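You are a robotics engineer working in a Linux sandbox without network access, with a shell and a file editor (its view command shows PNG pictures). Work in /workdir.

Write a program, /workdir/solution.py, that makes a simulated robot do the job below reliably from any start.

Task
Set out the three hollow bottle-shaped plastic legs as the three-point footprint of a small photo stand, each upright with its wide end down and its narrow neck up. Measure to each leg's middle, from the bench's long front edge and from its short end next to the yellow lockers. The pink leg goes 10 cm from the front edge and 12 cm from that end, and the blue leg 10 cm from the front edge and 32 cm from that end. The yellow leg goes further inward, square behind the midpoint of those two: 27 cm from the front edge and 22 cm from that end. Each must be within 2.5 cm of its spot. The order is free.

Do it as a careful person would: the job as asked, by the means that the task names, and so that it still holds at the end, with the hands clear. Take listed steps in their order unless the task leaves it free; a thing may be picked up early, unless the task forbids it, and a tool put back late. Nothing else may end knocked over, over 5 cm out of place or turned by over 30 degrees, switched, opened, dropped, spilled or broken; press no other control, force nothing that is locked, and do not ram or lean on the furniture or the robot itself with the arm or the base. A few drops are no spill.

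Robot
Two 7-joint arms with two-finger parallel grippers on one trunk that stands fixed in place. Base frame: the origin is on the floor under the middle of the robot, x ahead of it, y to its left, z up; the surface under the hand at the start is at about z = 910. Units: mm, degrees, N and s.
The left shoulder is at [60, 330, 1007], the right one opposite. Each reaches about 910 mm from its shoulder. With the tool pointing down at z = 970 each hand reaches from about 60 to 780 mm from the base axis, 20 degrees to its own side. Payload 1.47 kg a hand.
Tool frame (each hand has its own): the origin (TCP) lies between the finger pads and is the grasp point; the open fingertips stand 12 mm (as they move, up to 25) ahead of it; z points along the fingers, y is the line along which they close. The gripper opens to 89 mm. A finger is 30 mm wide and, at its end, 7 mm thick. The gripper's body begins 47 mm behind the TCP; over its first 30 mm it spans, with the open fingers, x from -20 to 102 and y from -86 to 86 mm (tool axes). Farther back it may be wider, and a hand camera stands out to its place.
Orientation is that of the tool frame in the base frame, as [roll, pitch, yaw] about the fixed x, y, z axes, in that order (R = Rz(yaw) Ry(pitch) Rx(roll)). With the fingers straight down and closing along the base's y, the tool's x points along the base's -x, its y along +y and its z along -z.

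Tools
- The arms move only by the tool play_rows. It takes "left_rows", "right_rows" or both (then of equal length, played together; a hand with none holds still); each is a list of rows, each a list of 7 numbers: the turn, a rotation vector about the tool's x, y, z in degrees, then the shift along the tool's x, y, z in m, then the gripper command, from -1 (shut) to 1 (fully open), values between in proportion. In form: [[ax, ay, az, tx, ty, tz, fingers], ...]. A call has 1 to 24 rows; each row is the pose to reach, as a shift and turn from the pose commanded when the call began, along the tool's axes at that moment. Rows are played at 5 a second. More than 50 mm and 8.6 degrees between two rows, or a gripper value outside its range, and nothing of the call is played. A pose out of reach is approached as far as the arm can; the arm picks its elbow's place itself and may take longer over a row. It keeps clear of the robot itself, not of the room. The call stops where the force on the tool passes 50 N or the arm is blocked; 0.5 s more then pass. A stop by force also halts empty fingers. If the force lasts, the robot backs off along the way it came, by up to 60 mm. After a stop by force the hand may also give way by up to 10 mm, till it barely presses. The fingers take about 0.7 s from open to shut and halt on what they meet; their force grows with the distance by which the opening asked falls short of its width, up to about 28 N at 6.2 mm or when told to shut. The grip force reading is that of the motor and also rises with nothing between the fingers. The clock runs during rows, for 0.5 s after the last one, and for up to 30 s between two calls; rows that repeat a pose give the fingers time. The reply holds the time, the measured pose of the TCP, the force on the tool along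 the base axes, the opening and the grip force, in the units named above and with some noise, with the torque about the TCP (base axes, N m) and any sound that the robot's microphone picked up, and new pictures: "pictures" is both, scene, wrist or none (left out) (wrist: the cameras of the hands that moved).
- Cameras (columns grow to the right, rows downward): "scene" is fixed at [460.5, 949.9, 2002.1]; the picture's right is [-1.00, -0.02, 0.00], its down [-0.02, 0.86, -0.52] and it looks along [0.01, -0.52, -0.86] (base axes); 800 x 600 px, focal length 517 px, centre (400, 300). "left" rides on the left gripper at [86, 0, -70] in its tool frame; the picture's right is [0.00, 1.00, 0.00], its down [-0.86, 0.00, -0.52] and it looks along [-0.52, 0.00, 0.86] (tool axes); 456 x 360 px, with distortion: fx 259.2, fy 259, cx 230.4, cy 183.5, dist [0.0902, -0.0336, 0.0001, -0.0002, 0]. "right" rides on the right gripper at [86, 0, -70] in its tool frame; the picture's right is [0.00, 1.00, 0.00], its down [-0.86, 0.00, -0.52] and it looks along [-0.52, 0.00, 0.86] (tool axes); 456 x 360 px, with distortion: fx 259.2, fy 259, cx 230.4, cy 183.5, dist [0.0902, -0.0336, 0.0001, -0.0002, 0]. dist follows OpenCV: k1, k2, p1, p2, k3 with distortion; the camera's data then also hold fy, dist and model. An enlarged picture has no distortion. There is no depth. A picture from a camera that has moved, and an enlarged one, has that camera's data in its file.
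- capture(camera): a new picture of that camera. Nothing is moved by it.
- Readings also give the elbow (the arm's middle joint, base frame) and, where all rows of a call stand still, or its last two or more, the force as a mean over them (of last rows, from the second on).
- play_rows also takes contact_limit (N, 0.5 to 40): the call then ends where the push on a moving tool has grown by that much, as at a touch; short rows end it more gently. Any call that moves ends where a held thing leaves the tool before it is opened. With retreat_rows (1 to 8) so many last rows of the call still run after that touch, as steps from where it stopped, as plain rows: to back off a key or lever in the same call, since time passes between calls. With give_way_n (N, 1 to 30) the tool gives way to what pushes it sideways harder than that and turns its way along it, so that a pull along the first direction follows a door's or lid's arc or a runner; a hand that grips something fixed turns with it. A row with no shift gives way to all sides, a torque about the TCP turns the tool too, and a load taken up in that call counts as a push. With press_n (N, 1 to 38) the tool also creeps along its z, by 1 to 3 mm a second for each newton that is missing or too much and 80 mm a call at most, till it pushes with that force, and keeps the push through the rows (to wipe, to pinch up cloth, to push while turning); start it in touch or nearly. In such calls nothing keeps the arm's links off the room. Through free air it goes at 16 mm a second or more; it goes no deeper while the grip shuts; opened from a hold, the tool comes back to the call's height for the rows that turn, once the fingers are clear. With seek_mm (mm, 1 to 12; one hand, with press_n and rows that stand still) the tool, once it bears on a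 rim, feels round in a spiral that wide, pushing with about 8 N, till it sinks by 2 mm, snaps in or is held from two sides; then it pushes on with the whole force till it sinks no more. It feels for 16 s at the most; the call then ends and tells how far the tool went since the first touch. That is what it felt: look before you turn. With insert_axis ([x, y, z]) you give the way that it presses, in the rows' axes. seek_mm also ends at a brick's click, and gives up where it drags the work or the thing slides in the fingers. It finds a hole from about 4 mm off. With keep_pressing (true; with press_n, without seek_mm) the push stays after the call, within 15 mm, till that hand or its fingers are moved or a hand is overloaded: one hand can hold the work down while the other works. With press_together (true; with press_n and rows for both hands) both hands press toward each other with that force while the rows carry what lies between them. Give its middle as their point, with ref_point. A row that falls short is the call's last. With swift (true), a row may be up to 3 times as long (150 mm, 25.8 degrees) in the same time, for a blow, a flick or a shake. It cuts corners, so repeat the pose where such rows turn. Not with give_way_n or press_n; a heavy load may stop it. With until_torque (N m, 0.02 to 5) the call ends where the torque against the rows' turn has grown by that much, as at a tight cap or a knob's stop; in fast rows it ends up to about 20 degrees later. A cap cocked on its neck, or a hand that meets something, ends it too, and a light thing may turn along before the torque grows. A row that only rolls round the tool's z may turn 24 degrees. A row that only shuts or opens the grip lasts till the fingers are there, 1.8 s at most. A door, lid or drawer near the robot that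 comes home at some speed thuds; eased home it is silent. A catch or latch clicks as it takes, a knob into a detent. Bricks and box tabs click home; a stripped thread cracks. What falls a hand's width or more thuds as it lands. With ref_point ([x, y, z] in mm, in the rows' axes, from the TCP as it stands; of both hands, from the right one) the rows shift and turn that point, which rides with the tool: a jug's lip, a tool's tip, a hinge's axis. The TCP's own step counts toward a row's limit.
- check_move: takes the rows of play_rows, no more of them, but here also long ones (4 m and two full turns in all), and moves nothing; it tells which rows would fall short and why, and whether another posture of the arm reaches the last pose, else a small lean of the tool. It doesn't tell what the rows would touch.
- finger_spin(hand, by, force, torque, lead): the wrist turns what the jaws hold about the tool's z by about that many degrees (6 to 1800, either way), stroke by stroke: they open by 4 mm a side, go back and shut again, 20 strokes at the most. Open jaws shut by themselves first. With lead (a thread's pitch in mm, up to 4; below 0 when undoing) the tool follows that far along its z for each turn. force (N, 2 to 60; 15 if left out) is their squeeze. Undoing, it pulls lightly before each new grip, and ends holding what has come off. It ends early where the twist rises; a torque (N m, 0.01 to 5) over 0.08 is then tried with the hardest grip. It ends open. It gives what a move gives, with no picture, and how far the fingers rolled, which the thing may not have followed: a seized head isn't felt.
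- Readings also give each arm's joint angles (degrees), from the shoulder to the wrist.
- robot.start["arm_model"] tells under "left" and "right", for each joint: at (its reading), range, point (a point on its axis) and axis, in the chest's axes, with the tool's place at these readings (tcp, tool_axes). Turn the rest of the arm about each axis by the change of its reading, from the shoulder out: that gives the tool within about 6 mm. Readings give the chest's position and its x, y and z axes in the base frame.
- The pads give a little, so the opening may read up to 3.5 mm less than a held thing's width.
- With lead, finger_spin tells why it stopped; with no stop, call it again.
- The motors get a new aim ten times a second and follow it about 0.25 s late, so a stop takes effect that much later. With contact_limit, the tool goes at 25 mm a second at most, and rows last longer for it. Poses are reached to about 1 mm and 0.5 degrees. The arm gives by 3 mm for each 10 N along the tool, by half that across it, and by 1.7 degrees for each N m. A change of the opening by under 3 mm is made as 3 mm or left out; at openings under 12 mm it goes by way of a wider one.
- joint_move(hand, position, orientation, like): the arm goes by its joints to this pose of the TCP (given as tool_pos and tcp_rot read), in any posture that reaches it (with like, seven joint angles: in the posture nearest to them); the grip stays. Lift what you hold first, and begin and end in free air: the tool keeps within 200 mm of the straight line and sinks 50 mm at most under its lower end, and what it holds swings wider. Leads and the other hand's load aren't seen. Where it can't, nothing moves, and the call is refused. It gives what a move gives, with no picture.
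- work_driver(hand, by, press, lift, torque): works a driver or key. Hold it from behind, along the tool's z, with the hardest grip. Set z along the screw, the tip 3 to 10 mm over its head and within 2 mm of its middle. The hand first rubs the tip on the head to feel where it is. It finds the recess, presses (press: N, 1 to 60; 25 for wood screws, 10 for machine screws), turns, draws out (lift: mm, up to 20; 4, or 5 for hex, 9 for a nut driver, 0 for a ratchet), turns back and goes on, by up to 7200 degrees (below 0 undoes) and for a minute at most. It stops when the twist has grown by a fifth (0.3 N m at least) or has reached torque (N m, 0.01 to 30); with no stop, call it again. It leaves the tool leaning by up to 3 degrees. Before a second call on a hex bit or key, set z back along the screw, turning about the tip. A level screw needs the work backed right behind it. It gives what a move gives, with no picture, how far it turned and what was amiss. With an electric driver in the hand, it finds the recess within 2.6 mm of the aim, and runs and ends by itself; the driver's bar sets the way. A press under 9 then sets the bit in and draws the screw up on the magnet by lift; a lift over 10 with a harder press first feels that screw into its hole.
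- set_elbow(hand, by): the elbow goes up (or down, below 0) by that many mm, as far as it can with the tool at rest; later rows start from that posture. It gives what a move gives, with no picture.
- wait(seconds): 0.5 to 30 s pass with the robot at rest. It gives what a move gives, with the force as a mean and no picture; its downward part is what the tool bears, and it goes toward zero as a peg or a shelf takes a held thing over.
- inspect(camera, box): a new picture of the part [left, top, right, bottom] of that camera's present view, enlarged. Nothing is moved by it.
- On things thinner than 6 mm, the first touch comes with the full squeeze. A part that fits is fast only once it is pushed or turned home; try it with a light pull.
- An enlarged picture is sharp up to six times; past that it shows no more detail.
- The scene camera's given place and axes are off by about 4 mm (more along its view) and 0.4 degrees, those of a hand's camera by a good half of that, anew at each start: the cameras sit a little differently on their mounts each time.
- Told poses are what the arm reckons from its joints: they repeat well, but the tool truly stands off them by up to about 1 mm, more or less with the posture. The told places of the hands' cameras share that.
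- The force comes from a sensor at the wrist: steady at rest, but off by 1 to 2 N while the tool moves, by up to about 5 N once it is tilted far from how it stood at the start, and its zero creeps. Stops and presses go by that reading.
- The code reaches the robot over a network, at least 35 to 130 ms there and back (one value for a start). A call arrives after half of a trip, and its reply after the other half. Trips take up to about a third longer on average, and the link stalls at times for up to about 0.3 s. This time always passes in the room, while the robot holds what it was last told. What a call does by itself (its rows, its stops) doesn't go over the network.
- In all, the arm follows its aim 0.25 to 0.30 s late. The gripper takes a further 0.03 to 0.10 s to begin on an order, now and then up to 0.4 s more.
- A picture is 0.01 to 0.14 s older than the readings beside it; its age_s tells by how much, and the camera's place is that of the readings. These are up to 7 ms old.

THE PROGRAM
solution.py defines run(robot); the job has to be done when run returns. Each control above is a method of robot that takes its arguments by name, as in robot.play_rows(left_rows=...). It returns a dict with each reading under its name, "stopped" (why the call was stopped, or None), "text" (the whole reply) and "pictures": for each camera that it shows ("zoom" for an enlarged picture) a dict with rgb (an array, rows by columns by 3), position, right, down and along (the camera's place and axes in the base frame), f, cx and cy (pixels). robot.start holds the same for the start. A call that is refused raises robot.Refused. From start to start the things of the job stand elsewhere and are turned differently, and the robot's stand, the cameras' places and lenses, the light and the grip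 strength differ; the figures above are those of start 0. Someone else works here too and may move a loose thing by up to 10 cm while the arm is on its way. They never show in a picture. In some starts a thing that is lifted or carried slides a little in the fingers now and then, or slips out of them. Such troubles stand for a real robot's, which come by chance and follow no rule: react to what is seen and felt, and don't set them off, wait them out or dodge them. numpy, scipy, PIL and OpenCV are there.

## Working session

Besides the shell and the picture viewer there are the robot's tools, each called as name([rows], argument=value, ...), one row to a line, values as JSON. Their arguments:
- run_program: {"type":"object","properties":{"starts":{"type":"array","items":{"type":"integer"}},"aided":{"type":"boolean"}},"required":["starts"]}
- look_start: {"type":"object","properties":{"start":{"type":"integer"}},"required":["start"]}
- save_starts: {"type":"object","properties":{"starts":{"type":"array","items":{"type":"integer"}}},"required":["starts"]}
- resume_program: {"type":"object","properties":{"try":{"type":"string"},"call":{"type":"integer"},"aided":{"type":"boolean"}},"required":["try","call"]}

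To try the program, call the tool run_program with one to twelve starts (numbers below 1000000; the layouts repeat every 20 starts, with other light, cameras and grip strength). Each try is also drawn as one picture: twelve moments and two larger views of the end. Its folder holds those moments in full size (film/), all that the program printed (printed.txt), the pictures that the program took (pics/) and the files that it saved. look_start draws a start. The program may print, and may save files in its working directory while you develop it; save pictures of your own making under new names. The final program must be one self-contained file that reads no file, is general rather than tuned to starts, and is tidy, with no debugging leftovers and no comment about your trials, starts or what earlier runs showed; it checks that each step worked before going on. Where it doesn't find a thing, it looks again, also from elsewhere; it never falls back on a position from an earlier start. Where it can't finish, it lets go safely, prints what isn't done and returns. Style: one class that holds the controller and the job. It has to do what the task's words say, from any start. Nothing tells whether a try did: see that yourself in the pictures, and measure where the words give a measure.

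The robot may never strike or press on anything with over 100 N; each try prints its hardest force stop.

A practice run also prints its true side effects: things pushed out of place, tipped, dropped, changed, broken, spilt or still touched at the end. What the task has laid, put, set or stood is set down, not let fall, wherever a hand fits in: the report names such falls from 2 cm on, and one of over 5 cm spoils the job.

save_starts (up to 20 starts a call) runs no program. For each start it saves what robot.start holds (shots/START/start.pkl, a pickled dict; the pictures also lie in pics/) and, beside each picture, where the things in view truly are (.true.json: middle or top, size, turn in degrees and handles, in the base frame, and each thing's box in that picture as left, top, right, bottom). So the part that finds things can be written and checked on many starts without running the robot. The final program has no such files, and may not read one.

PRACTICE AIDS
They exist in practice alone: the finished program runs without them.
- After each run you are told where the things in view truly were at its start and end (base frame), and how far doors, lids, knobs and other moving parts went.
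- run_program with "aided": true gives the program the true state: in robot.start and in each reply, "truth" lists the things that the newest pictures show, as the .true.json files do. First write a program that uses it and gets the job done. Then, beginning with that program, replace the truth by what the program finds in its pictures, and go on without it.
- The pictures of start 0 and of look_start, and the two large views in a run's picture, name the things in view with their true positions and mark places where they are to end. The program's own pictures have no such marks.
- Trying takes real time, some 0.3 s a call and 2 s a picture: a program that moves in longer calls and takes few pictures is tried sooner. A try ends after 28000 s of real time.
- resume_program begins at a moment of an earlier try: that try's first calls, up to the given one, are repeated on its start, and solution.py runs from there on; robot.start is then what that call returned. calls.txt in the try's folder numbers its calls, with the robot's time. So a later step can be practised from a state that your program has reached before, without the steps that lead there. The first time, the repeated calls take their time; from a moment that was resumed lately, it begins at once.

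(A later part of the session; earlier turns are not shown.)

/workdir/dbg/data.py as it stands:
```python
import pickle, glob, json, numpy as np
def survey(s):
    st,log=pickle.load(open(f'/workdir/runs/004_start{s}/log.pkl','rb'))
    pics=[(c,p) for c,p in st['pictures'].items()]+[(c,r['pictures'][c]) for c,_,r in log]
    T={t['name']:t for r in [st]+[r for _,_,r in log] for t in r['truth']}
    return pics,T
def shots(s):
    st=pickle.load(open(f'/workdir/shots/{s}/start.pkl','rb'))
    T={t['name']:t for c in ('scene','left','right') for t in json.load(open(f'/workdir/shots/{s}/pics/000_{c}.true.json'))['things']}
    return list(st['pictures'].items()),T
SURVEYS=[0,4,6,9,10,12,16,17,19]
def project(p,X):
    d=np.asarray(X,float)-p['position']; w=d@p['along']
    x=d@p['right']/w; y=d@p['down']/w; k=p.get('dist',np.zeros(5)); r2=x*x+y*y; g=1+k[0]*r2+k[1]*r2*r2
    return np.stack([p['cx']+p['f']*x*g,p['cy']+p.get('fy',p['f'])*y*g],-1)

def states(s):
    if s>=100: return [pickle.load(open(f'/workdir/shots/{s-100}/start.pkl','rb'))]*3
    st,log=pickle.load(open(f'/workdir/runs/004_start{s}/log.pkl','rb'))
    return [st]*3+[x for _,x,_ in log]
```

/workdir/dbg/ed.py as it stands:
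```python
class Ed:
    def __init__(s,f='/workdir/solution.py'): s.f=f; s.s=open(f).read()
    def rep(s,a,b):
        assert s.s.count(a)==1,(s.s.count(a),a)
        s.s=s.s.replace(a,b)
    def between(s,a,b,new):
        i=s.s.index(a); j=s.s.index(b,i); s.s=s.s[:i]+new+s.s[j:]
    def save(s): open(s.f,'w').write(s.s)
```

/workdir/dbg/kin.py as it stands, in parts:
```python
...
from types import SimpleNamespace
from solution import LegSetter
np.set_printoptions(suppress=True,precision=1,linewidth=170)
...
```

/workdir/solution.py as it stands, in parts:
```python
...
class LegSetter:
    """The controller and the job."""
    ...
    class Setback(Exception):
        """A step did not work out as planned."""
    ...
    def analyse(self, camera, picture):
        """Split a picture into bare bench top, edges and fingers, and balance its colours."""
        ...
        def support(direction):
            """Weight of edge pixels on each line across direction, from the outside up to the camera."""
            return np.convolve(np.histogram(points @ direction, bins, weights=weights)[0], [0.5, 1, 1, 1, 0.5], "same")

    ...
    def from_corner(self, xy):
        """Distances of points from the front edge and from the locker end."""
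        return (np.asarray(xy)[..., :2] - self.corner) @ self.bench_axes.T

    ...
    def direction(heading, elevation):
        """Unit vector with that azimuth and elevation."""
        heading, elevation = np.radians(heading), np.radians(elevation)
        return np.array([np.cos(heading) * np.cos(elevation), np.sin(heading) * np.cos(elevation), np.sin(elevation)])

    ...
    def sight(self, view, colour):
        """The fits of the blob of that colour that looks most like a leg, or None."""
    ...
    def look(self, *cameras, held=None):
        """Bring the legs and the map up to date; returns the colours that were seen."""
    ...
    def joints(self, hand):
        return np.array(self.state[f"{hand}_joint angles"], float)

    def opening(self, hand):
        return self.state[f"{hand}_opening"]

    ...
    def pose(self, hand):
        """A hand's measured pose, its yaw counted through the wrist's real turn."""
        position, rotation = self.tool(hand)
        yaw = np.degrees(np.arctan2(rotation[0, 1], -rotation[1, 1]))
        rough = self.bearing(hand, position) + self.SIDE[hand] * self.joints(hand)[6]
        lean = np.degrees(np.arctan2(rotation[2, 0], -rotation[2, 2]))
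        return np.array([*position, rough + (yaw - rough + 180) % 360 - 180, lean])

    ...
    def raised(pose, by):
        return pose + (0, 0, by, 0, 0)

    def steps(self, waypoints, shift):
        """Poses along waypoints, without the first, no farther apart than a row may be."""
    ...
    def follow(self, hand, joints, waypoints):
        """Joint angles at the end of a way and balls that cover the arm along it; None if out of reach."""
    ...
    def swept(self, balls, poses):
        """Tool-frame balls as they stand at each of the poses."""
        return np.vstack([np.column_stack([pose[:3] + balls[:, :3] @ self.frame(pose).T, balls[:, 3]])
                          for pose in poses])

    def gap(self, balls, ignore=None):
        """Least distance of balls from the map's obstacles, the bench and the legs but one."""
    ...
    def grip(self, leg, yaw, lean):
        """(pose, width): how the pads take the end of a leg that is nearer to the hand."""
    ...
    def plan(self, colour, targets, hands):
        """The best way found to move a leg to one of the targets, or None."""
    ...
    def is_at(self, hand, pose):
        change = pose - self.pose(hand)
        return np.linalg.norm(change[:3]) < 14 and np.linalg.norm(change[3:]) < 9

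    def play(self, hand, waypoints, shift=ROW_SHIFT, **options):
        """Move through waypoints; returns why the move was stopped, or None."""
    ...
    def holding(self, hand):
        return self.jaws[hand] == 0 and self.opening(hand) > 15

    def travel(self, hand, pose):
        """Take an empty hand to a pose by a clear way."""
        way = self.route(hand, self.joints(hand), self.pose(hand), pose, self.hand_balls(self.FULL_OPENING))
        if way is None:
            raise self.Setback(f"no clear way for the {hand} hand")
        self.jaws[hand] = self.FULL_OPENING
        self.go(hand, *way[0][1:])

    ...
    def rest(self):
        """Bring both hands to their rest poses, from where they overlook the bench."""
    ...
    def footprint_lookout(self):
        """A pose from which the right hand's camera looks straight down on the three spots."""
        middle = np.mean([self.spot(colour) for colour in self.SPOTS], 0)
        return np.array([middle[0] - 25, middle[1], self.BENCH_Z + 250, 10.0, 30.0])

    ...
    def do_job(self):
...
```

```bash
cd /workdir && python - <<'E'
import sys; sys.path.insert(0,'dbg')
from ed import Ed
e=Ed()
e.rep("REST_JOINTS = (-40.0, -45.0, 0.0, 120.0, -10.0, 65.0, -30.0)","REST_JOINTS = (-21.0, -49.0, -8.0, 133.0, 31.0, 68.0, -58.0)")
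e.save()
E
cp solution.py dbg/v1.py
```

```text
(no output)
```

run_program(starts=[0])

```text
start 0: the program ran to its end; ended at 101 s after 90 calls; force stops 0; side effects: none; picture: runs/005_start0/film.png
truly, at the start (base frame, mm): pink pipe reducer middle [721.0, -63.0, 935.0], turned -49.0 degrees; packing bench top top [630.0, 250.0, 910.0], turned 90.0 degrees; blue pipe reducer middle [385.0, 358.0, 935.0], turned -23.0 degrees; yellow pipe reducer middle [515.0, -104.0, 935.0], turned 153.0 degrees; marker pen middle [450.0, 500.0, 919.0], turned 90.0 degrees
truly, at the end (base frame, mm): pink pipe reducer middle [430.0, -228.0, 935.0], turned -48.0 degrees; packing bench top top [630.0, 250.0, 910.0], turned 90.0 degrees; blue pipe reducer middle [440.0, -30.0, 935.0], turned -83.0 degrees; yellow pipe reducer middle [601.0, -129.0, 935.0], turned 152.0 degrees; tape dispenser middle [750.0, 180.0, 946.0], turned -110.0 degrees
truly, parts that move: kit cabinet rook drawer slides from 0 (shut) to 156 (open) mm: 0 at the start, 0 to 0 on the way, 0 at the end; kit cabinet reducer drawer slides from 0 (shut) to 156 (open) mm: 0 at the start, 0 to 0 on the way, 0 at the end; kit cabinet pawn drawer slides from 0 (shut) to 156 (open) mm: 0 at the start, 0 to 0 on the way, 0 at the end; kit cabinet box drawer slides from 0 (shut) to 156 (open) mm: 0 at the start, 0 to 0 on the way, 0 at the end; kit cabinet axle bearing drawer slides from 0 (shut) to 156 (open) mm: 0 at the start, 0 to 0 on the way, 0 at the end; kit cabinet cap drawer slides from 0 (shut) to 156 (open) mm: 0 at the start, 0 to 0 on the way, 0 at the end
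Setback: the right hand did not arrive (it fell short).
Setback: the right hand did not arrive (it fell short).
Setback: the right hand did not arrive (it fell short).
Setback: the right hand did not arrive (it fell short).
Setback: the right hand did not arrive (it fell short).
Setback: the right hand did not arrive (it fell short).
Setback: the right hand did not arrive (it fell short).
Setback: the right hand did not arrive (it fell short).
Setback: the right hand did not arrive (it fell short).
Setback: the right hand did not arrive (it fell short).
Setback: the right hand did not arrive (it fell short).
Setback: the right hand did not arrive (it fell short).
Setback: the right hand did not arrive (it fell short).
Setback: the right hand did not arrive (it fell short).
Setback: the right hand did not arrive (it fell short).
Setback: the right hand did not arrive (it fell short).
Setback: the right hand did not arrive (it fell short).
Setback: the right hand did not arrive (it fell short).
Setback: the right hand did not arrive (it fell short).
Setback: the right hand did not arrive (it fell short).
Setback: the right hand did not arrive (it fell short).
Done: the pink leg stands 100 mm from the front edge and 120 mm from the end.
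Done: the blue leg stands 104 mm from the front edge and 315 mm from the end.
Done: the yellow leg stands 269 mm from the front edge and 220 mm from the end.
```

View /workdir/runs/005_start0/film.png

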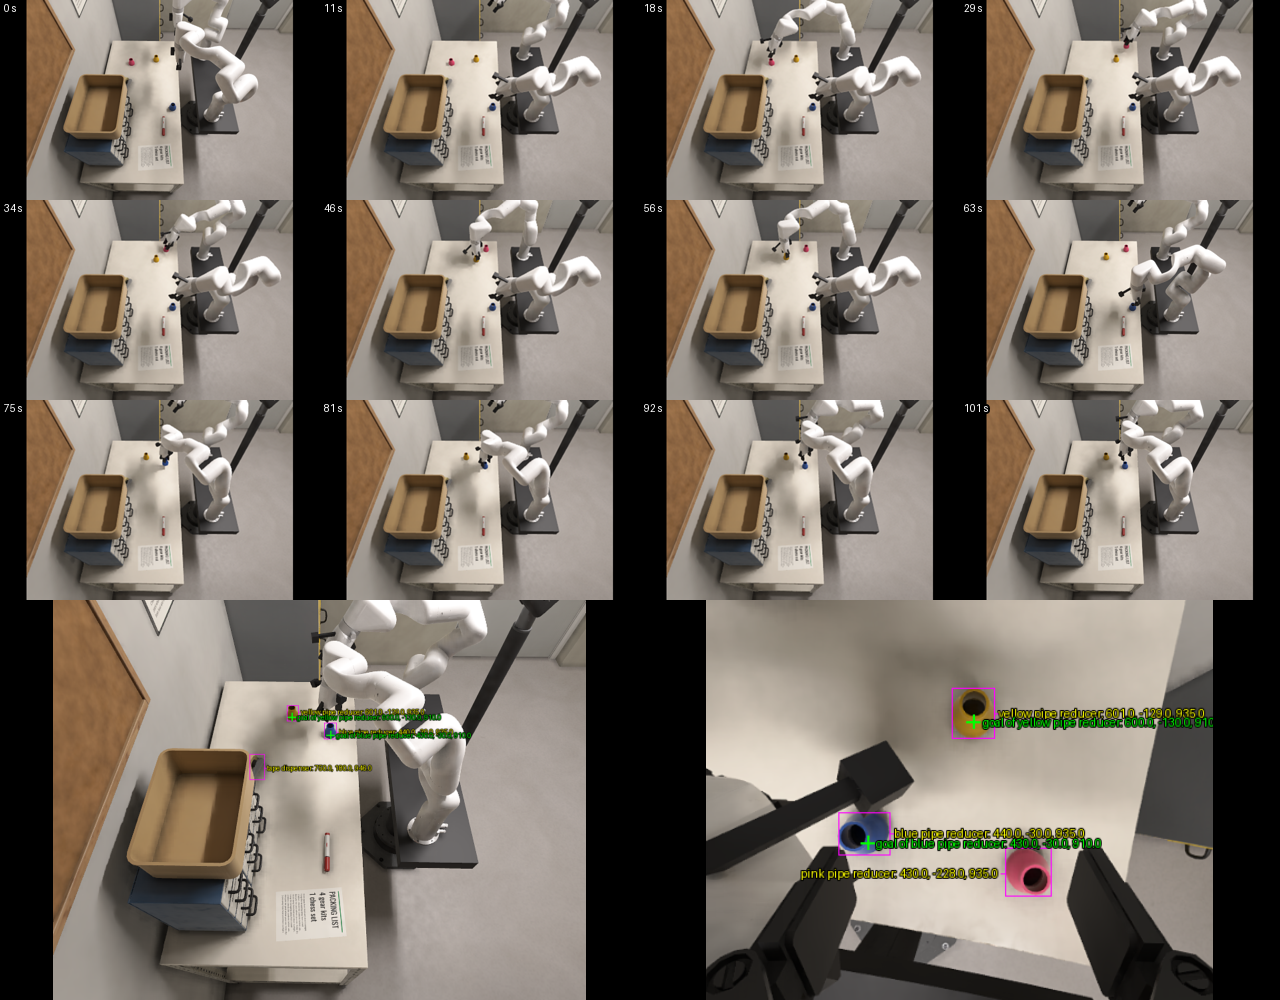

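```bash
cd /workdir && ls runs/005_start0 runs/005_start0/pics | head -80; cut -c1-220 runs/005_start0/calls.txt | head -100
```

```text
runs/005_start0:
calls.txt
film
film.png
pics
printed.txt
solution.py

runs/005_start0/pics:
000_left.json
000_left.png
000_right.json
000_right.png
000_scene.json
000_scene.png
005_right.json
005_right.png
007_right.json
007_right.png
010_left.json
010_left.png
011_right.json
011_right.png
012_scene.json
012_scene.png
015_right.json
015_right.png
020_right.json
020_right.png
025_right.json
025_right.png
027_scene.json
027_scene.png
032_right.json
032_right.png
034_left.json
034_left.png
035_right.json
035_right.png
036_scene.json
036_scene.png
039_right.json
039_right.png
044_right.json
044_right.png
048_right.json
048_right.png
049_scene.json
049_scene.png
054_right.json
054_right.png
056_left.json
056_left.png
057_right.json
057_right.png
058_scene.json
058_scene.png
061_left.json
061_left.png
062_scene.json
062_scene.png
063_left.json
063_left.png
064_right.json
064_right.png
069_left.json
069_left.png
074_left.json
074_left.png
075_scene.json
075_scene.png
080_left.json
080_left.png
1 2.6 s joint_move
2 5.2 s joint_move
3 7.0 s play_rows
4 7.0 s capture
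5 8.1 s play_rows
6 8.2 s capture
7 11.2 s play_rows
8 11.3 s capture
9 11.4 s capture
10 11.6 s capture
11 12.3 s check_move
12 15.9 s play_rows
13 16.0 s capture
14 16.4 s check_move
15 18.5 s play_rows
16 21.9 s play_rows
17 22.0 s capture
18 23.5 s play_rows
19 24.7 s play_rows
20 28.5 s play_rows
21 28.5 s capture
22 28.7 s capture
23 33.0 s play_rows
24 34.5 s play_rows
25 35.5 s play_rows
26 35.5 s capture
27 37.6 s play_rows
28 37.7 s capture
29 37.9 s capture
30 38.0 s capture
31 38.8 s check_move
32 41.2 s play_rows
33 41.2 s capture
34 41.6 s check_move
35 42.4 s play_rows
36 46.0 s play_rows
37 46.1 s capture
38 47.6 s play_rows
39 48.6 s play_rows
40 50.0 s play_rows
41 50.1 s capture
42 50.3 s capture
43 54.6 s play_rows
44 55.8 s play_rows
45 56.9 s play_rows
46 56.9 s capture
47 59.6 s play_rows
48 59.7 s capture
49 59.8 s capture
50 59.9 s capture
51 60.7 s check_move
52 62.9 s play_rows
53 63.0 s capture
54 63.1 s capture
55 63.4 s capture
56 63.5 s capture
57 64.1 s check_move
58 65.4 s play_rows
59 69.0 s play_rows
60 69.1 s capture
61 70.6 s play_rows
62 71.7 s play_rows
63 75.0 s play_rows
64 75.1 s capture
65 75.2 s capture
66 79.3 s play_rows
67 80.8 s play_rows
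68 81.8 s play_rows
69 81.8 s capture
70 84.2 s play_rows
71 85.1 s play_rows
72 85.9 s play_rows
73 86.7 s play_rows
74 87.5 s play_rows
75 88.3 s play_rows
76 89.2 s play_rows
77 90.0 s play_rows
78 90.8 s play_rows
79 91.6 s play_rows
80 92.4 s play_rows
81 93.2 s play_rows
82 94.0 s play_rows
83 94.8 s play_rows
84 95.7 s play_rows
85 96.5 s play_rows
86 97.3 s play_rows
87 98.1 s play_rows
88 98.9 s play_rows
89 99.7 s play_rows
90 100.5 s play_rows
```

```bash
cd /workdir && cat > dbg/mont.py <<'E'
import sys,cv2,numpy as np,glob,os
d=sys.argv[1]; names=sys.argv[2:]
fs=[]
for n in names: fs+=sorted(glob.glob(f'/workdir/runs/{d}/pics/{n}*.png'))
ims=[]
for f in fs:
    im=cv2.resize(cv2.imread(f),(456,360)); cv2.putText(im,os.path.basename(f),(5,20),0,.6,(0,0,255),2); ims.append(im)
while len(ims)%3: ims.append(np.zeros_like(ims[0]))
cv2.imwrite('/workdir/dbg/z.png',np.vstack([np.hstack(ims[i:i+3]) for i in range(0,len(ims),3)]))
E
python dbg/mont.py 005_start0 005 007 015 020 025 032 061 069 080
```

```text
(no output)
```

View /workdir/dbg/z.png

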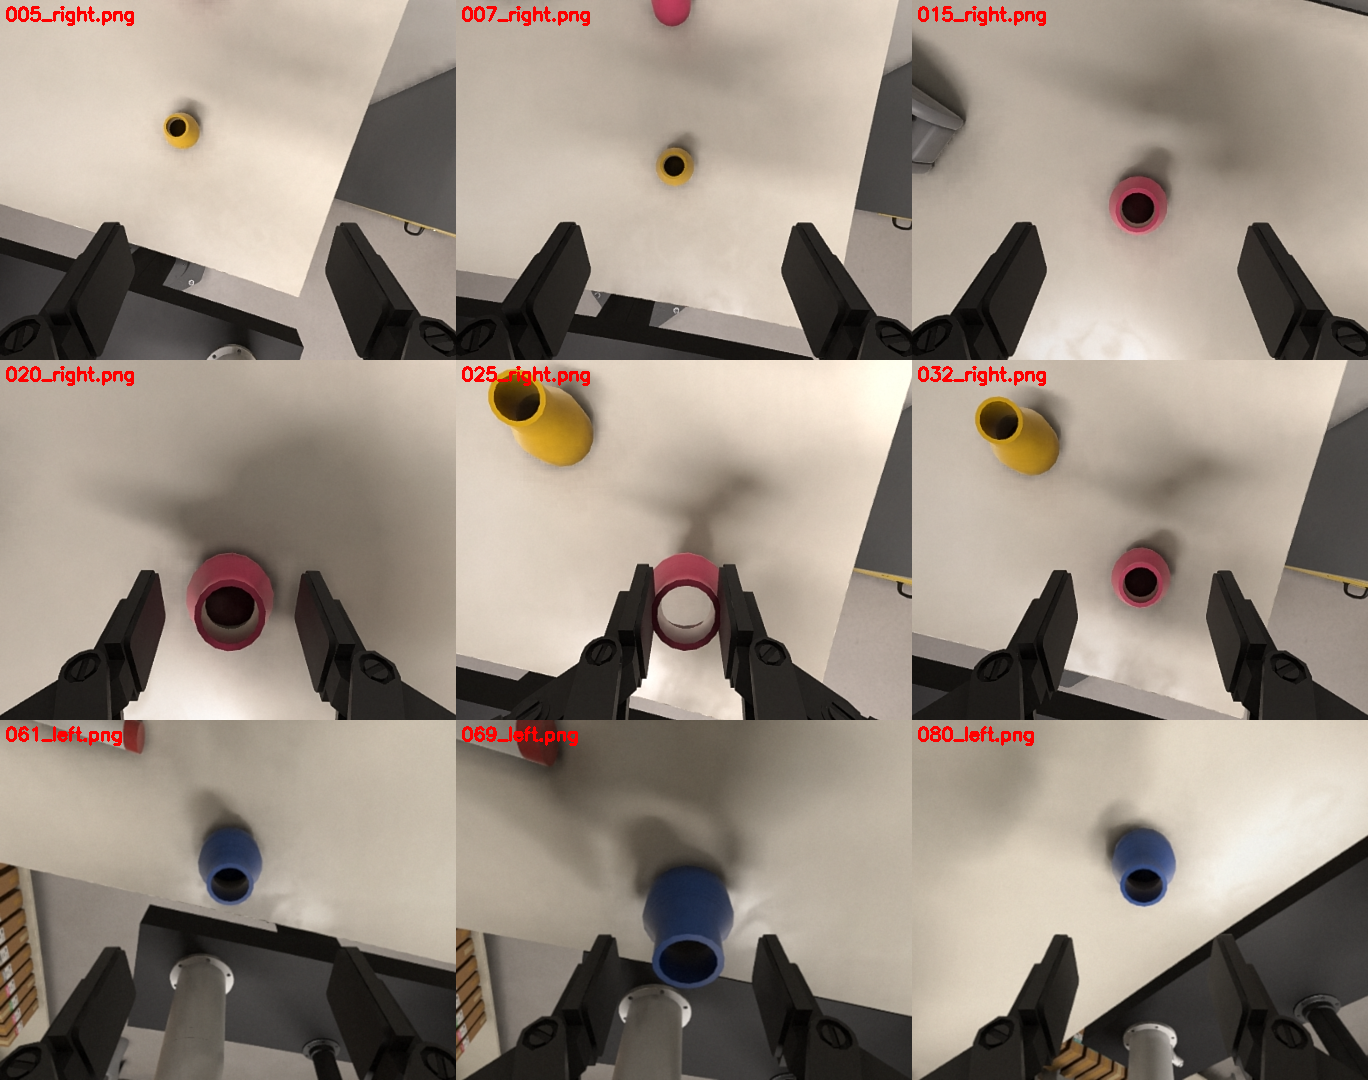

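```bash
cd /workdir && cp solution.py main.py && sed -i 's#/workdir/solution.py#/workdir/main.py#' dbg/ed.py && sed -i 's/from solution import/from main import/' dbg/*.py && cat > dbg/replay.py <<'E'
import json,numpy as np,cv2,pickle,sys,glob
sys.path.insert(0,'/workdir')
from types import SimpleNamespace
from scipy.spatial.transform import Rotation
from main import LegSetter
np.set_printoptions(suppress=True,precision=2,linewidth=170)
def load(run,name):
    f=glob.glob(f'/workdir/runs/{run}/pics/{name}*.png')[0]
    j=json.load(open(f[:-4]+'.json'))
    return f,j
if __name__=='__main__':
    print(load(*sys.argv[1:3]))
E
python dbg/replay.py 005_start0 061; python dbg/replay.py 005_start0 062
```

```text
('/workdir/runs/005_start0/pics/061_left.png', {'position': [461.2, 377.4, 1111.2], 'right': [0.261, -0.9653, -0.0006], 'down': [-0.826, -0.2235, 0.5176], 'along': [-0.4997, -0.1346, -0.8557], 'f': 259.2, 'cx': 230.4, 'cy': 183.5, 'fy': 259.0, 'dist': [0.0902, -0.0336, 0.0001, -0.0002, 0], 'model': 'radial', 'age_s': 0.026})
('/workdir/runs/005_start0/pics/062_scene.png', {'position': [460.5, 949.9, 2002.1], 'right': [-0.9998, -0.0179, 0.0], 'down': [-0.0153, 0.8553, -0.518], 'along': [0.0093, -0.5179, -0.8554], 'f': 517.2, 'cx': 400.0, 'cy': 300.0, 'age_s': 0.063})
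```

```bash
cd /workdir && cat > dbg/tail.py <<'E'


# ---------------------------------------------------------------- development wrapper
class Logged:
    def __init__(self, robot):
        self._r, self.start, self.Refused, self.log = robot, robot.start, robot.Refused, [("start", {}, robot.start)]

    def __getattr__(self, name):
        def call(**kw):
            try:
                reply = getattr(self._r, name)(**kw)
            except self.Refused as e:
                self.log.append((name, kw, {"text": "REFUSED " + str(e)}))
                raise
            self.log.append((name, kw, reply))
            return reply
        return call


def run(robot):
    import pickle, time
    r = Logged(robot)
    job = LegSetter(r)
    notes = []

    def trace(name, show):
        inner = getattr(job, name)

        def outer(*a, **k):
            t = time.process_time()
            out = inner(*a, **k)
            notes.append(f"[{len(r.log) - 1}] {name} {show(out, *a)} ({time.process_time() - t:.1f}s)")
            return out
        setattr(job, name, outer)

    f = lambda v: np.round(v).astype(int).tolist()
    trace("look", lambda out, *a: f"{a} " + " ".join(f"{c}{'' if c in out else '?'} {np.round(l.middle[:2], 1).tolist()} el{l.elevation:.0f} e{l.error:.0f}" for c, l in job.legs.items()))
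    trace("plan", lambda p, *a: f"{a[0]} " + ("None" if not p else f"{p.hand} pick {f(p.pick)} release {f(p.release)} approach {len(p.approach)} carry {len(p.carry)}"))
    trace("feel_down", lambda out, *a: f"{out} {job.state['stopped']}")
    trace("set_jaws", lambda out, *a: f"{a} -> {job.opening(a[0])}")
    trace("fit_corner", lambda out, *a: f"{out and (np.round(out[0], 1).tolist(), round(float(np.degrees(out[1][0, 1])), 2))}")
    trace("take_rest_posture", lambda out, *a: f"{a} {job.joints(a[0])}")
    trace("recover", lambda out, *a: f"{a}")
    try:
        HOOK(job, r, notes) if "HOOK" in globals() else job.do_job()
    finally:
        open("notes.txt", "w").write("\n".join(notes) + "\n")
        pickle.dump((r.log, job.heights), open("log.pkl", "wb"))
E
cat > mk.sh <<'E'
#!/bin/bash
cd /workdir
case $1 in
final) cp main.py solution.py;;
*) cat main.py dbg/tail.py $2 > solution.py;;
esac
python -m py_compile solution.py
E
chmod +x mk.sh
cat > dbg/replay.py <<'E'
import json,numpy as np,cv2,pickle,sys,glob
sys.path.insert(0,'/workdir')
from types import SimpleNamespace
from scipy.spatial.transform import Rotation
from main import LegSetter
np.set_printoptions(suppress=True,precision=2,linewidth=170)
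st0=pickle.load(open('/workdir/shots/0/start.pkl','rb'))
def job(corner):
    J=LegSetter(SimpleNamespace(start=st0)); J.corner=np.array(corner,float); J.bench_axes=np.eye(2); return J
def load(J,run,name,opening=89):
    f=glob.glob(f'/workdir/runs/{run}/pics/{name}*.png')[0]
    p={k:(np.array(v) if isinstance(v,list) else v) for k,v in json.load(open(f[:-4]+'.json')).items()}
    p['rgb']=cv2.imread(f)[...,::-1].copy(); cam=f[:-4].split('_')[-1]
    if cam!='scene':
        C=np.array([[0,1,0],[-.8572,0,-.515],[-.515,0,.8572]]).T
        R=np.column_stack([p['right'],p['down'],p['along']])@C.T
        J.state[cam+'_tool_pos']=p['position']-R@[86,0,-70]; J.state[cam+'_tcp_rot']=Rotation.from_matrix(R).as_euler('xyz',degrees=True); J.state[cam+'_opening']=opening
    return J.analyse(cam,p)
def runlog(run):
    return pickle.load(open(f'/workdir/runs/{run}/log.pkl','rb'))
E
python - <<'E'
import sys; sys.path.insert(0,'/workdir/dbg')
from replay import *
J=job((330,-350))
for n,op,c in (('061',89,'blue'),('069',64,'blue'),('080',64,'blue'),('015',89,'pink'),('020',64,'pink'),('032',64,'pink')):
    v=load(J,'005_start0',n,op)
    J.GOOD_FIT=0.1
    f=J.sight(v,c)
    if f:
        l=max(f,key=lambda l:l.fit); print(n,l.middle,l.elevation,l.fit,f[0].fit,f[0].middle,l.shown)
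    else: print(n,None)
    hue,s,val=np.moveaxis(v.hsv,-1,0)
    m=(np.abs((hue-J.HUES[c]+180)%360-180)<18)&(s>.32)
    print('  ',m.sum(),np.percentile(s[m],[10,50,90]),np.percentile(val[m],[10,50,90]))
E
```

```text
061 None
   2870 [0.38 0.52 0.62] [0.18 0.46 0.72]
069 [386.11 357.46 935.  ] 90.0 0.8081466896381984 0.8081466896381984 [386.11 357.46 935.  ] 1.0
   7242 [0.4  0.57 0.67] [0.17 0.46 0.65]
080 [439.14 -31.09 935.  ] 90.0 0.8259275237273511 0.8259275237273511 [439.14 -31.09 935.  ] 1.0
   2986 [0.4  0.53 0.6 ] [0.17 0.48 0.75]
015 [725.24 -61.24 935.  ] 90.0 0.8981636060100167 0.8981636060100167 [725.24 -61.24 935.  ] 1.0
   2404 [0.37 0.53 0.65] [0.14 0.76 0.96]
020 [725.08 -61.26 935.  ] 90.0 0.8791834002677377 0.8791834002677377 [725.08 -61.26 935.  ] 1.0
   5355 [0.37 0.58 0.68] [0.1  0.55 0.73]
032 [ 434.41 -225.46  935.  ] 90.0 0.9085587404117884 0.9085587404117884 [ 434.41 -225.46  935.  ] 1.0
   2474 [0.39 0.54 0.68] [0.08 0.66 0.85]
```

```bash
cd /workdir && python - <<'E'
import sys; sys.path.insert(0,'dbg')
from ed import Ed
e=Ed()
e.rep('''    class Setback(Exception):
        """A step did not work out as planned."""

''','')
e.s=e.s.replace('self.Setback','RuntimeError')
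e.rep("(saturation > 0.32) & (value > 0.05)","(saturation > 0.28) & (value > 0.05)")
e.rep("np.median(saturation[blob]) > 0.5)","np.median(saturation[blob]) > 0.38)")
e.between('''        at_ends = self.gap(self.swept(balls, [start, end]), held)''','''    def grip(self, leg''','''        needed = min(self.AMPLE_GAP, self.gap(self.swept(balls, [start, end]), held) - 3)
        sideways = self.direction(np.degrees(np.arctan2(*(end - start)[1::-1])) + 90, 0)
        for rise, swerve in self.DETOURS:
            level = min(start[2], end[2]) + rise
            first, last = (self.raised(pose, max(0.0, level - pose[2])) for pose in (start, end))
            middle = (first + last) / 2 + (*(swerve * sideways), 0, 0)
            if held and swerve and self.from_corner(middle).min() < 80:
                continue
            waypoints = [start, first, middle, last, end]
            if self.gap(self.swept(balls, [start, *self.steps(waypoints, 15.0)]), held) >= needed:
                arm = self.follow(hand, joints, waypoints)
                if arm and self.gap(arm[1], held) >= self.MIN_GAP:
                    return waypoints, arm[0]
        return None

''')
e.rep('''            count = int(max(np.linalg.norm(change[:3]) / shift, np.linalg.norm(change[3:]) / self.ROW_TURN)) + 1
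            poses += [start + change * (i + 1) / count for i in range(count)]
        return poses
''','''            count = int(np.ceil(max(np.linalg.norm(change[:3]) / shift, np.linalg.norm(change[3:]) / turn)))
            poses += [start + change * (i + 1) / count for i in range(count)]
        return poses or [waypoints[-1]]
''')
e.rep("def steps(self, waypoints, shift):","def steps(self, waypoints, shift, turn=ROW_TURN):")
e.between('''        poses = waypoints[1:1]''','''        reply = self.robot.check_move''','''        poses = self.steps(waypoints, np.inf, 40.0) if False else self.steps(waypoints, 1000.0, 40.0)
''')
e.rep("self.steps(waypoints, np.inf, 40.0) if False else ","")
e.rep('''    MIN_GAP, AMPLE_GAP = 5.0, 25.0
''','''    MIN_GAP, AMPLE_GAP = 5.0, 25.0
    DETOURS = [(rise, swerve) for rise in (0, 40, 80, 130) for swerve in (0, 70, -70, 140, -140)]
''')
e.between('''        for _ in range(3):
            stopped = self.play(plan.hand''','''    def set_down''','''        stopped = self.play(plan.hand, waypoints, 30.0)
        if not self.holding(plan.hand):
            raise RuntimeError(f"the {plan.colour} leg slipped out of the fingers")
        if stopped or not self.is_at(plan.hand, waypoints[-1]):
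            raise RuntimeError(f"the {plan.colour} leg did not arrive ({stopped or 'the hand fell short'})")

''')
e.rep('''        self.travel("right", self.footprint_lookout())
        self.legs.clear()
        self.look("right", "left", "scene")
''','''        self.rest()
        self.travel("right", self.footprint_lookout())
        self.legs.clear()
        self.look("right", "left", "scene")
''')
e.save()
E
python dbg/test_perc.py; ./mk.sh dev
```

```text
0 corner [(array([5.2, 3.5]), np.float64(0.0)), None]
4 corner [(array([4.7, 1.2]), np.float64(0.25)), (array([5.8, 1.7]), np.float64(0.25))]
6 corner [(array([1.9, 2. ]), np.float64(0.0)), (array([166.2, 151.5]), np.float64(1.75))]
   6 blue 0 scene el 90.0 err 14 fit 0.88 up 0.88 shown 1.00
   6 blue 5 scene el 90.0 err 14 fit 0.87 up 0.87 shown 1.00
9 corner [(array([-4.4, -0.4]), np.float64(-0.25)), (array([-3.5, -2.3]), np.float64(0.0))]
10 corner [(array([-5.7, -1.1]), np.float64(0.25)), None]
12 corner [(array([-2.1,  3. ]), np.float64(0.0)), (array([-0.8,  4.3]), np.float64(0.0))]
16 corner [(array([-0. , -1.1]), np.float64(-0.25)), (array([-3.8,  0.9]), np.float64(-0.5))]
17 corner [(array([ 0.1, -0.3]), np.float64(0.0)), (array([-0.9, -1.4]), np.float64(0.0))]
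19 corner [(array([-3.4,  1.3]), np.float64(0.0)), (array([115.4,   1.3]), np.float64(0.0))]
   101 pink 0 scene el 90.0 err 14 fit 0.86 up 0.86 shown 1.00
   101 blue 0 scene el 90.0 err 13 fit 0.80 up 0.80 shown 1.00
   101 yellow 0 scene el 90.0 err 15 fit 0.89 up 0.89 shown 1.00
   106 blue 0 scene el 90.0 err 14 fit 0.88 up 0.88 shown 1.00
scene 109
[[ 1.7   0.73  0.01  1.  ]
 [ 2.06  0.81  0.11  1.  ]
 [ 4.06  0.88  0.18  1.  ]
 [ 6.62  0.9   0.2   1.  ]
 [12.43  0.94  0.25  1.  ]
 [15.05  0.95  0.26  1.  ]]
wrist 203
[[ 0.26  0.73  0.01  0.66]
 [ 0.69  0.82  0.08  0.77]
 [ 1.65  0.89  0.2   1.  ]
 [ 2.75  0.91  0.23  1.  ]
 [ 6.86  0.96  0.29  1.  ]
 [11.53  0.96  0.34  1.  ]]
analyse s 0.08825325965881348
```

```bash
cd /workdir && python - <<'E'
import sys; sys.path.insert(0,'dbg')
from ed import Ed
e=Ed()
e.between('''        for direction in axes:
            lines = support(direction)''','''        return eye + np.array(distances)''','''        for direction, along in (axes, axes[::-1]):
            lines, offsets = support(direction), points @ direction
            peaks = (lines >= ndimage.maximum_filter1d(lines, 9)) & (lines > max(50.0, 0.3 * lines.max()))
            bands = [np.abs(offsets - offset - 1) < 5 for offset in bins[:-1][peaks]]
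            long_bands = [band for band in bands if len(np.unique(points[band] @ along // 10)) >= 14]
            if not long_bands:
                return None
            distances.append(np.average(offsets[long_bands[-1]], weights=weights[long_bands[-1]]))
''')
e.save()
E
python dbg/test_perc.py | grep corner; ./mk.sh dev
```

```text
0 corner [(array([5.2, 3.5]), np.float64(0.0)), None]
4 corner [(array([4.7, 1.2]), np.float64(0.25)), None]
6 corner [(array([1.9, 2. ]), np.float64(0.0)), None]
9 corner [(array([-4.4, -0.4]), np.float64(-0.25)), (array([-3.5, -2.3]), np.float64(0.0))]
10 corner [(array([-5.7, -1.1]), np.float64(0.25)), None]
12 corner [(array([-2.1,  3. ]), np.float64(0.0)), (array([-0.8,  4.3]), np.float64(0.0))]
16 corner [(array([-0. , -1.1]), np.float64(-0.25)), None]
17 corner [(array([ 0.1, -0.3]), np.float64(0.0)), (array([ -0.9, 114.5]), np.float64(0.0))]
19 corner [(array([-3.4,  1.3]), np.float64(0.0)), (array([115.4,   1.3]), np.float64(0.0))]
```

run_program(starts=[1,2,3,4])

```text
start 1: the program ran to its end; ended at 107 s after 87 calls; force stops 0; side effects: none; picture: runs/006_start1/film.png
truly, at the start (base frame, mm): pink pipe reducer middle [608.0, 15.0, 935.0], turned 21.0 degrees; packing bench top top [630.0, 300.0, 910.0], turned 90.0 degrees; blue pipe reducer middle [486.0, 128.0, 935.0], turned -79.0 degrees; yellow pipe reducer middle [631.0, -254.0, 935.0], turned -166.0 degrees
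truly, at the end (base frame, mm): pink pipe reducer middle [431.0, -180.0, 935.0], turned 21.0 degrees; packing bench top top [630.0, 300.0, 910.0], turned 90.0 degrees; blue pipe reducer middle [429.0, 19.0, 935.0], turned -72.0 degrees; yellow pipe reducer middle [600.0, -78.0, 935.0], turned -166.0 degrees; marker pen middle [450.0, 550.0, 919.0], turned 90.0 degrees; kit cabinet rook drawer middle [787.0, 464.0, 1171.0], slid to 0.0 (shut 0.0, open 156.0); kit cabinet reducer drawer middle [787.0, 464.0, 1093.0], slid to 0.0 (shut 0.0, open 156.0); dispatch box middle [760.0, 600.0, 1276.0], turned 90.0 degrees; kit cabinet axle bearing drawer middle [787.0, 464.0, 1015.0], slid to 0.0 (shut 0.0, open 156.0); kit cabinet pawn drawer middle [787.0, 600.0, 1171.0], slid to 0.0 (shut 0.0, open 156.0)
truly, parts that move: kit cabinet rook drawer slides from 0 (shut) to 156 (open) mm: 0 at the start, 0 to 0 on the way, 0 at the end; kit cabinet reducer drawer slides from 0 (shut) to 156 (open) mm: 0 at the start, 0 to 0 on the way, 0 at the end; kit cabinet axle bearing drawer slides from 0 (shut) to 156 (open) mm: 0 at the start, 0 to 0 on the way, 0 at the end; kit cabinet pawn drawer slides from 0 (shut) to 156 (open) mm: 0 at the start, 0 to 0 on the way, 0 at the end; second left locker bank door turns from 0 (shut) to 105 (open) degrees: 0 at the start, 0 to 0 on the way, 0 at the end
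Setback: the blue leg slipped out of the fingers.
Done: the pink leg stands 101 mm from the front edge and 120 mm from the end.
Done: the blue leg stands 99 mm from the front edge and 319 mm from the end.
Done: the yellow leg stands 271 mm from the front edge and 221 mm from the end.

start 2: the program ran to its end; ended at 87 s after 71 calls; force stops 0; side effects: none; picture: runs/006_start2/film.png
truly, at the start (base frame, mm): pink pipe reducer middle [587.0, -158.0, 935.0], turned -123.0 degrees; packing bench top top [630.0, 300.0, 910.0], turned 90.0 degrees; blue pipe reducer middle [481.0, 384.0, 935.0], turned 30.0 degrees; yellow pipe reducer middle [523.0, 135.0, 935.0], turned -98.0 degrees
truly, at the end (base frame, mm): pink pipe reducer middle [431.0, -182.0, 935.0], turned -123.0 degrees; packing bench top top [630.0, 300.0, 910.0], turned 90.0 degrees; blue pipe reducer middle [429.0, 18.0, 935.0], turned 1.0 degrees; yellow pipe reducer middle [602.0, -81.0, 935.0], turned -112.0 degrees; marker pen middle [450.0, 550.0, 919.0], turned 90.0 degrees; kit cabinet reducer drawer middle [787.0, 464.0, 1093.0], slid to 0.0 (shut 0.0, open 156.0); dispatch box middle [760.0, 600.0, 1276.0], turned 90.0 degrees; kit cabinet axle bearing drawer middle [787.0, 464.0, 1015.0], slid to 0.0 (shut 0.0, open 156.0); kit cabinet pawn drawer middle [787.0, 600.0, 1171.0], slid to 0.0 (shut 0.0, open 156.0)
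truly, parts that move: kit cabinet reducer drawer slides from 0 (shut) to 156 (open) mm: 0 at the start, 0 to 0 on the way, 0 at the end; kit cabinet axle bearing drawer slides from 0 (shut) to 156 (open) mm: 0 at the start, 0 to 0 on the way, 0 at the end; kit cabinet pawn drawer slides from 0 (shut) to 156 (open) mm: 0 at the start, 0 to 0 on the way, 0 at the end; second left locker bank door turns from 0 (shut) to 105 (open) degrees: 0 at the start, 0 to 0 on the way, 0 at the end; kit cabinet cap drawer slides from 0 (shut) to 156 (open) mm: 0 at the start, 0 to 0 on the way, 0 at the end; kit cabinet house drawer slides from 0 (shut) to 156 (open) mm: 0 at the start, 0 to 0 on the way, 0 at the end; kit cabinet box drawer slides from 0 (shut) to 156 (open) mm: 0 at the start, 0 to 0 on the way, 0 at the end; kit cabinet tyre drawer slides from 0 (shut) to 156 (open) mm: 0 at the start, 0 to 0 on the way, 0 at the end
Done: the pink leg stands 102 mm from the front edge and 119 mm from the end.
Done: the blue leg stands 99 mm from the front edge and 319 mm from the end.
Done: the yellow leg stands 273 mm from the front edge and 220 mm from the end.

start 3: the program ran to its end; ended at 109 s after 84 calls; force stops 0; side effects: none; picture: runs/006_start3/film.png
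truly, at the start (base frame, mm): pink pipe reducer middle [573.0, -47.0, 935.0], turned 132.0 degrees; packing bench top top [630.0, 300.0, 910.0], turned 90.0 degrees; blue pipe reducer middle [572.0, 411.0, 935.0], turned 94.0 degrees; yellow pipe reducer middle [489.0, 117.0, 935.0], turned -116.0 degrees
truly, at the end (base frame, mm): pink pipe reducer middle [430.0, -182.0, 935.0], turned 132.0 degrees; packing bench top top [630.0, 300.0, 910.0], turned 90.0 degrees; blue pipe reducer middle [435.0, 19.0, 935.0], turned 3.0 degrees; yellow pipe reducer middle [599.0, -83.0, 935.0], turned -131.0 degrees; marker pen middle [450.0, 550.0, 919.0], turned 90.0 degrees; kit cabinet rook drawer middle [787.0, 464.0, 1171.0], slid to 0.0 (shut 0.0, open 156.0); kit cabinet reducer drawer middle [787.0, 464.0, 1093.0], slid to 0.0 (shut 0.0, open 156.0); dispatch box middle [760.0, 600.0, 1276.0], turned 90.0 degrees; kit cabinet axle bearing drawer middle [787.0, 464.0, 1015.0], slid to 0.0 (shut 0.0, open 156.0)
truly, parts that move: kit cabinet rook drawer slides from 0 (shut) to 156 (open) mm: 0 at the start, 0 to 0 on the way, 0 at the end; kit cabinet reducer drawer slides from 0 (shut) to 156 (open) mm: 0 at the start, 0 to 0 on the way, 0 at the end; kit cabinet axle bearing drawer slides from 0 (shut) to 156 (open) mm: 0 at the start, 0 to 0 on the way, 0 at the end; second left locker bank door turns from 0 (shut) to 105 (open) degrees: 0 at the start, 0 to 0 on the way, 0 at the end; kit cabinet cap drawer slides from 0 (shut) to 156 (open) mm: 0 at the start, 0 to 0 on the way, 0 at the end; kit cabinet house drawer slides from 0 (shut) to 156 (open) mm: 0 at the start, 0 to 0 on the way, 0 at the end; kit cabinet box drawer slides from 0 (shut) to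 156 (open) mm: 0 at the start, 0 to 0 on the way, 0 at the end; kit cabinet tyre drawer slides from 0 (shut) to 156 (open) mm: 0 at the start, 0 to 0 on the way, 0 at the end
Setback: the yellow leg is not between the fingers.
Done: the pink leg stands 99 mm from the front edge and 118 mm from the end.
Done: the blue leg stands 103 mm from the front edge and 320 mm from the end.
Done: the yellow leg stands 271 mm from the front edge and 218 mm from the end.

start 4: the program ran to its end; ended at 84 s after 71 calls; force stops 0; side effects: none; picture: runs/006_start4/film.png
truly, at the start (base frame, mm): pink pipe reducer middle [653.0, -176.0, 935.0], turned -14.0 degrees; packing bench top top [630.0, 250.0, 910.0], turned 90.0 degrees; blue pipe reducer middle [578.0, 329.0, 935.0], turned -68.0 degrees; yellow pipe reducer middle [627.0, -272.0, 935.0], turned 137.0 degrees
truly, at the end (base frame, mm): pink pipe reducer middle [434.0, -229.0, 935.0], turned -14.0 degrees; packing bench top top [630.0, 250.0, 910.0], turned 90.0 degrees; blue pipe reducer middle [435.0, -29.0, 935.0], turned -112.0 degrees; yellow pipe reducer middle [603.0, -128.0, 935.0], turned 136.0 degrees; marker pen middle [450.0, 500.0, 919.0], turned 90.0 degrees; kit cabinet rook drawer middle [787.0, 414.0, 1171.0], slid to 0.0 (shut 0.0, open 156.0); green model house middle [725.0, 526.0, 1022.0], turned 97.0 degrees; dispatch box middle [760.0, 550.0, 1276.0], turned 90.0 degrees; kit cabinet reducer drawer middle [787.0, 414.0, 1093.0], slid to 0.0 (shut 0.0, open 156.0); kit cabinet pawn drawer middle [787.0, 550.0, 1171.0], slid to 0.0 (shut 0.0, open 156.0); packing list middle [500.0, 700.0, 910.0], its own corners [[611.0, 636.0, 910.0], [598.0, 783.0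, 910.0], [389.0, 765.0, 911.0], [402.0, 617.0, 911.0]], 100% lying open; kit cabinet box drawer middle [787.0, 550.0, 1093.0], slid to 0.0 (shut 0.0, open 156.0); kit cabinet axle bearing drawer middle [787.0, 414.0, 1015.0], slid to 0.0 (shut 0.0, open 156.0)
truly, parts that move: kit cabinet rook drawer slides from 0 (shut) to 156 (open) mm: 0 at the start, 0 to 0 on the way, 0 at the end; kit cabinet reducer drawer slides from 0 (shut) to 156 (open) mm: 0 at the start, 0 to 0 on the way, 0 at the end; kit cabinet pawn drawer slides from 0 (shut) to 156 (open) mm: 0 at the start, 0 to 0 on the way, 0 at the end; kit cabinet box drawer slides from 0 (shut) to 156 (open) mm: 0 at the start, 0 to 0 on the way, 0 at the end; kit cabinet axle bearing drawer slides from 0 (shut) to 156 (open) mm: 0 at the start, 0 to 0 on the way, 0 at the end; kit cabinet cap drawer slides from 0 (shut) to 156 (open) mm: 0 at the start, 0 to 0 on the way, 0 at the end; kit cabinet house drawer slides from 0 (shut) to 156 (open) mm: 0 at the start, 0 to 0 on the way, 0 at the end; kit cabinet tyre drawer slides from 0 (shut) to 156 (open) mm: 0 at the start, 0 to 0 on the way, 0 at the end
Done: the pink leg stands 103 mm from the front edge and 119 mm from the end.
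Done: the blue leg stands 103 mm from the front edge and 317 mm from the end.
Done: the yellow leg stands 270 mm from the front edge and 219 mm from the end.
```

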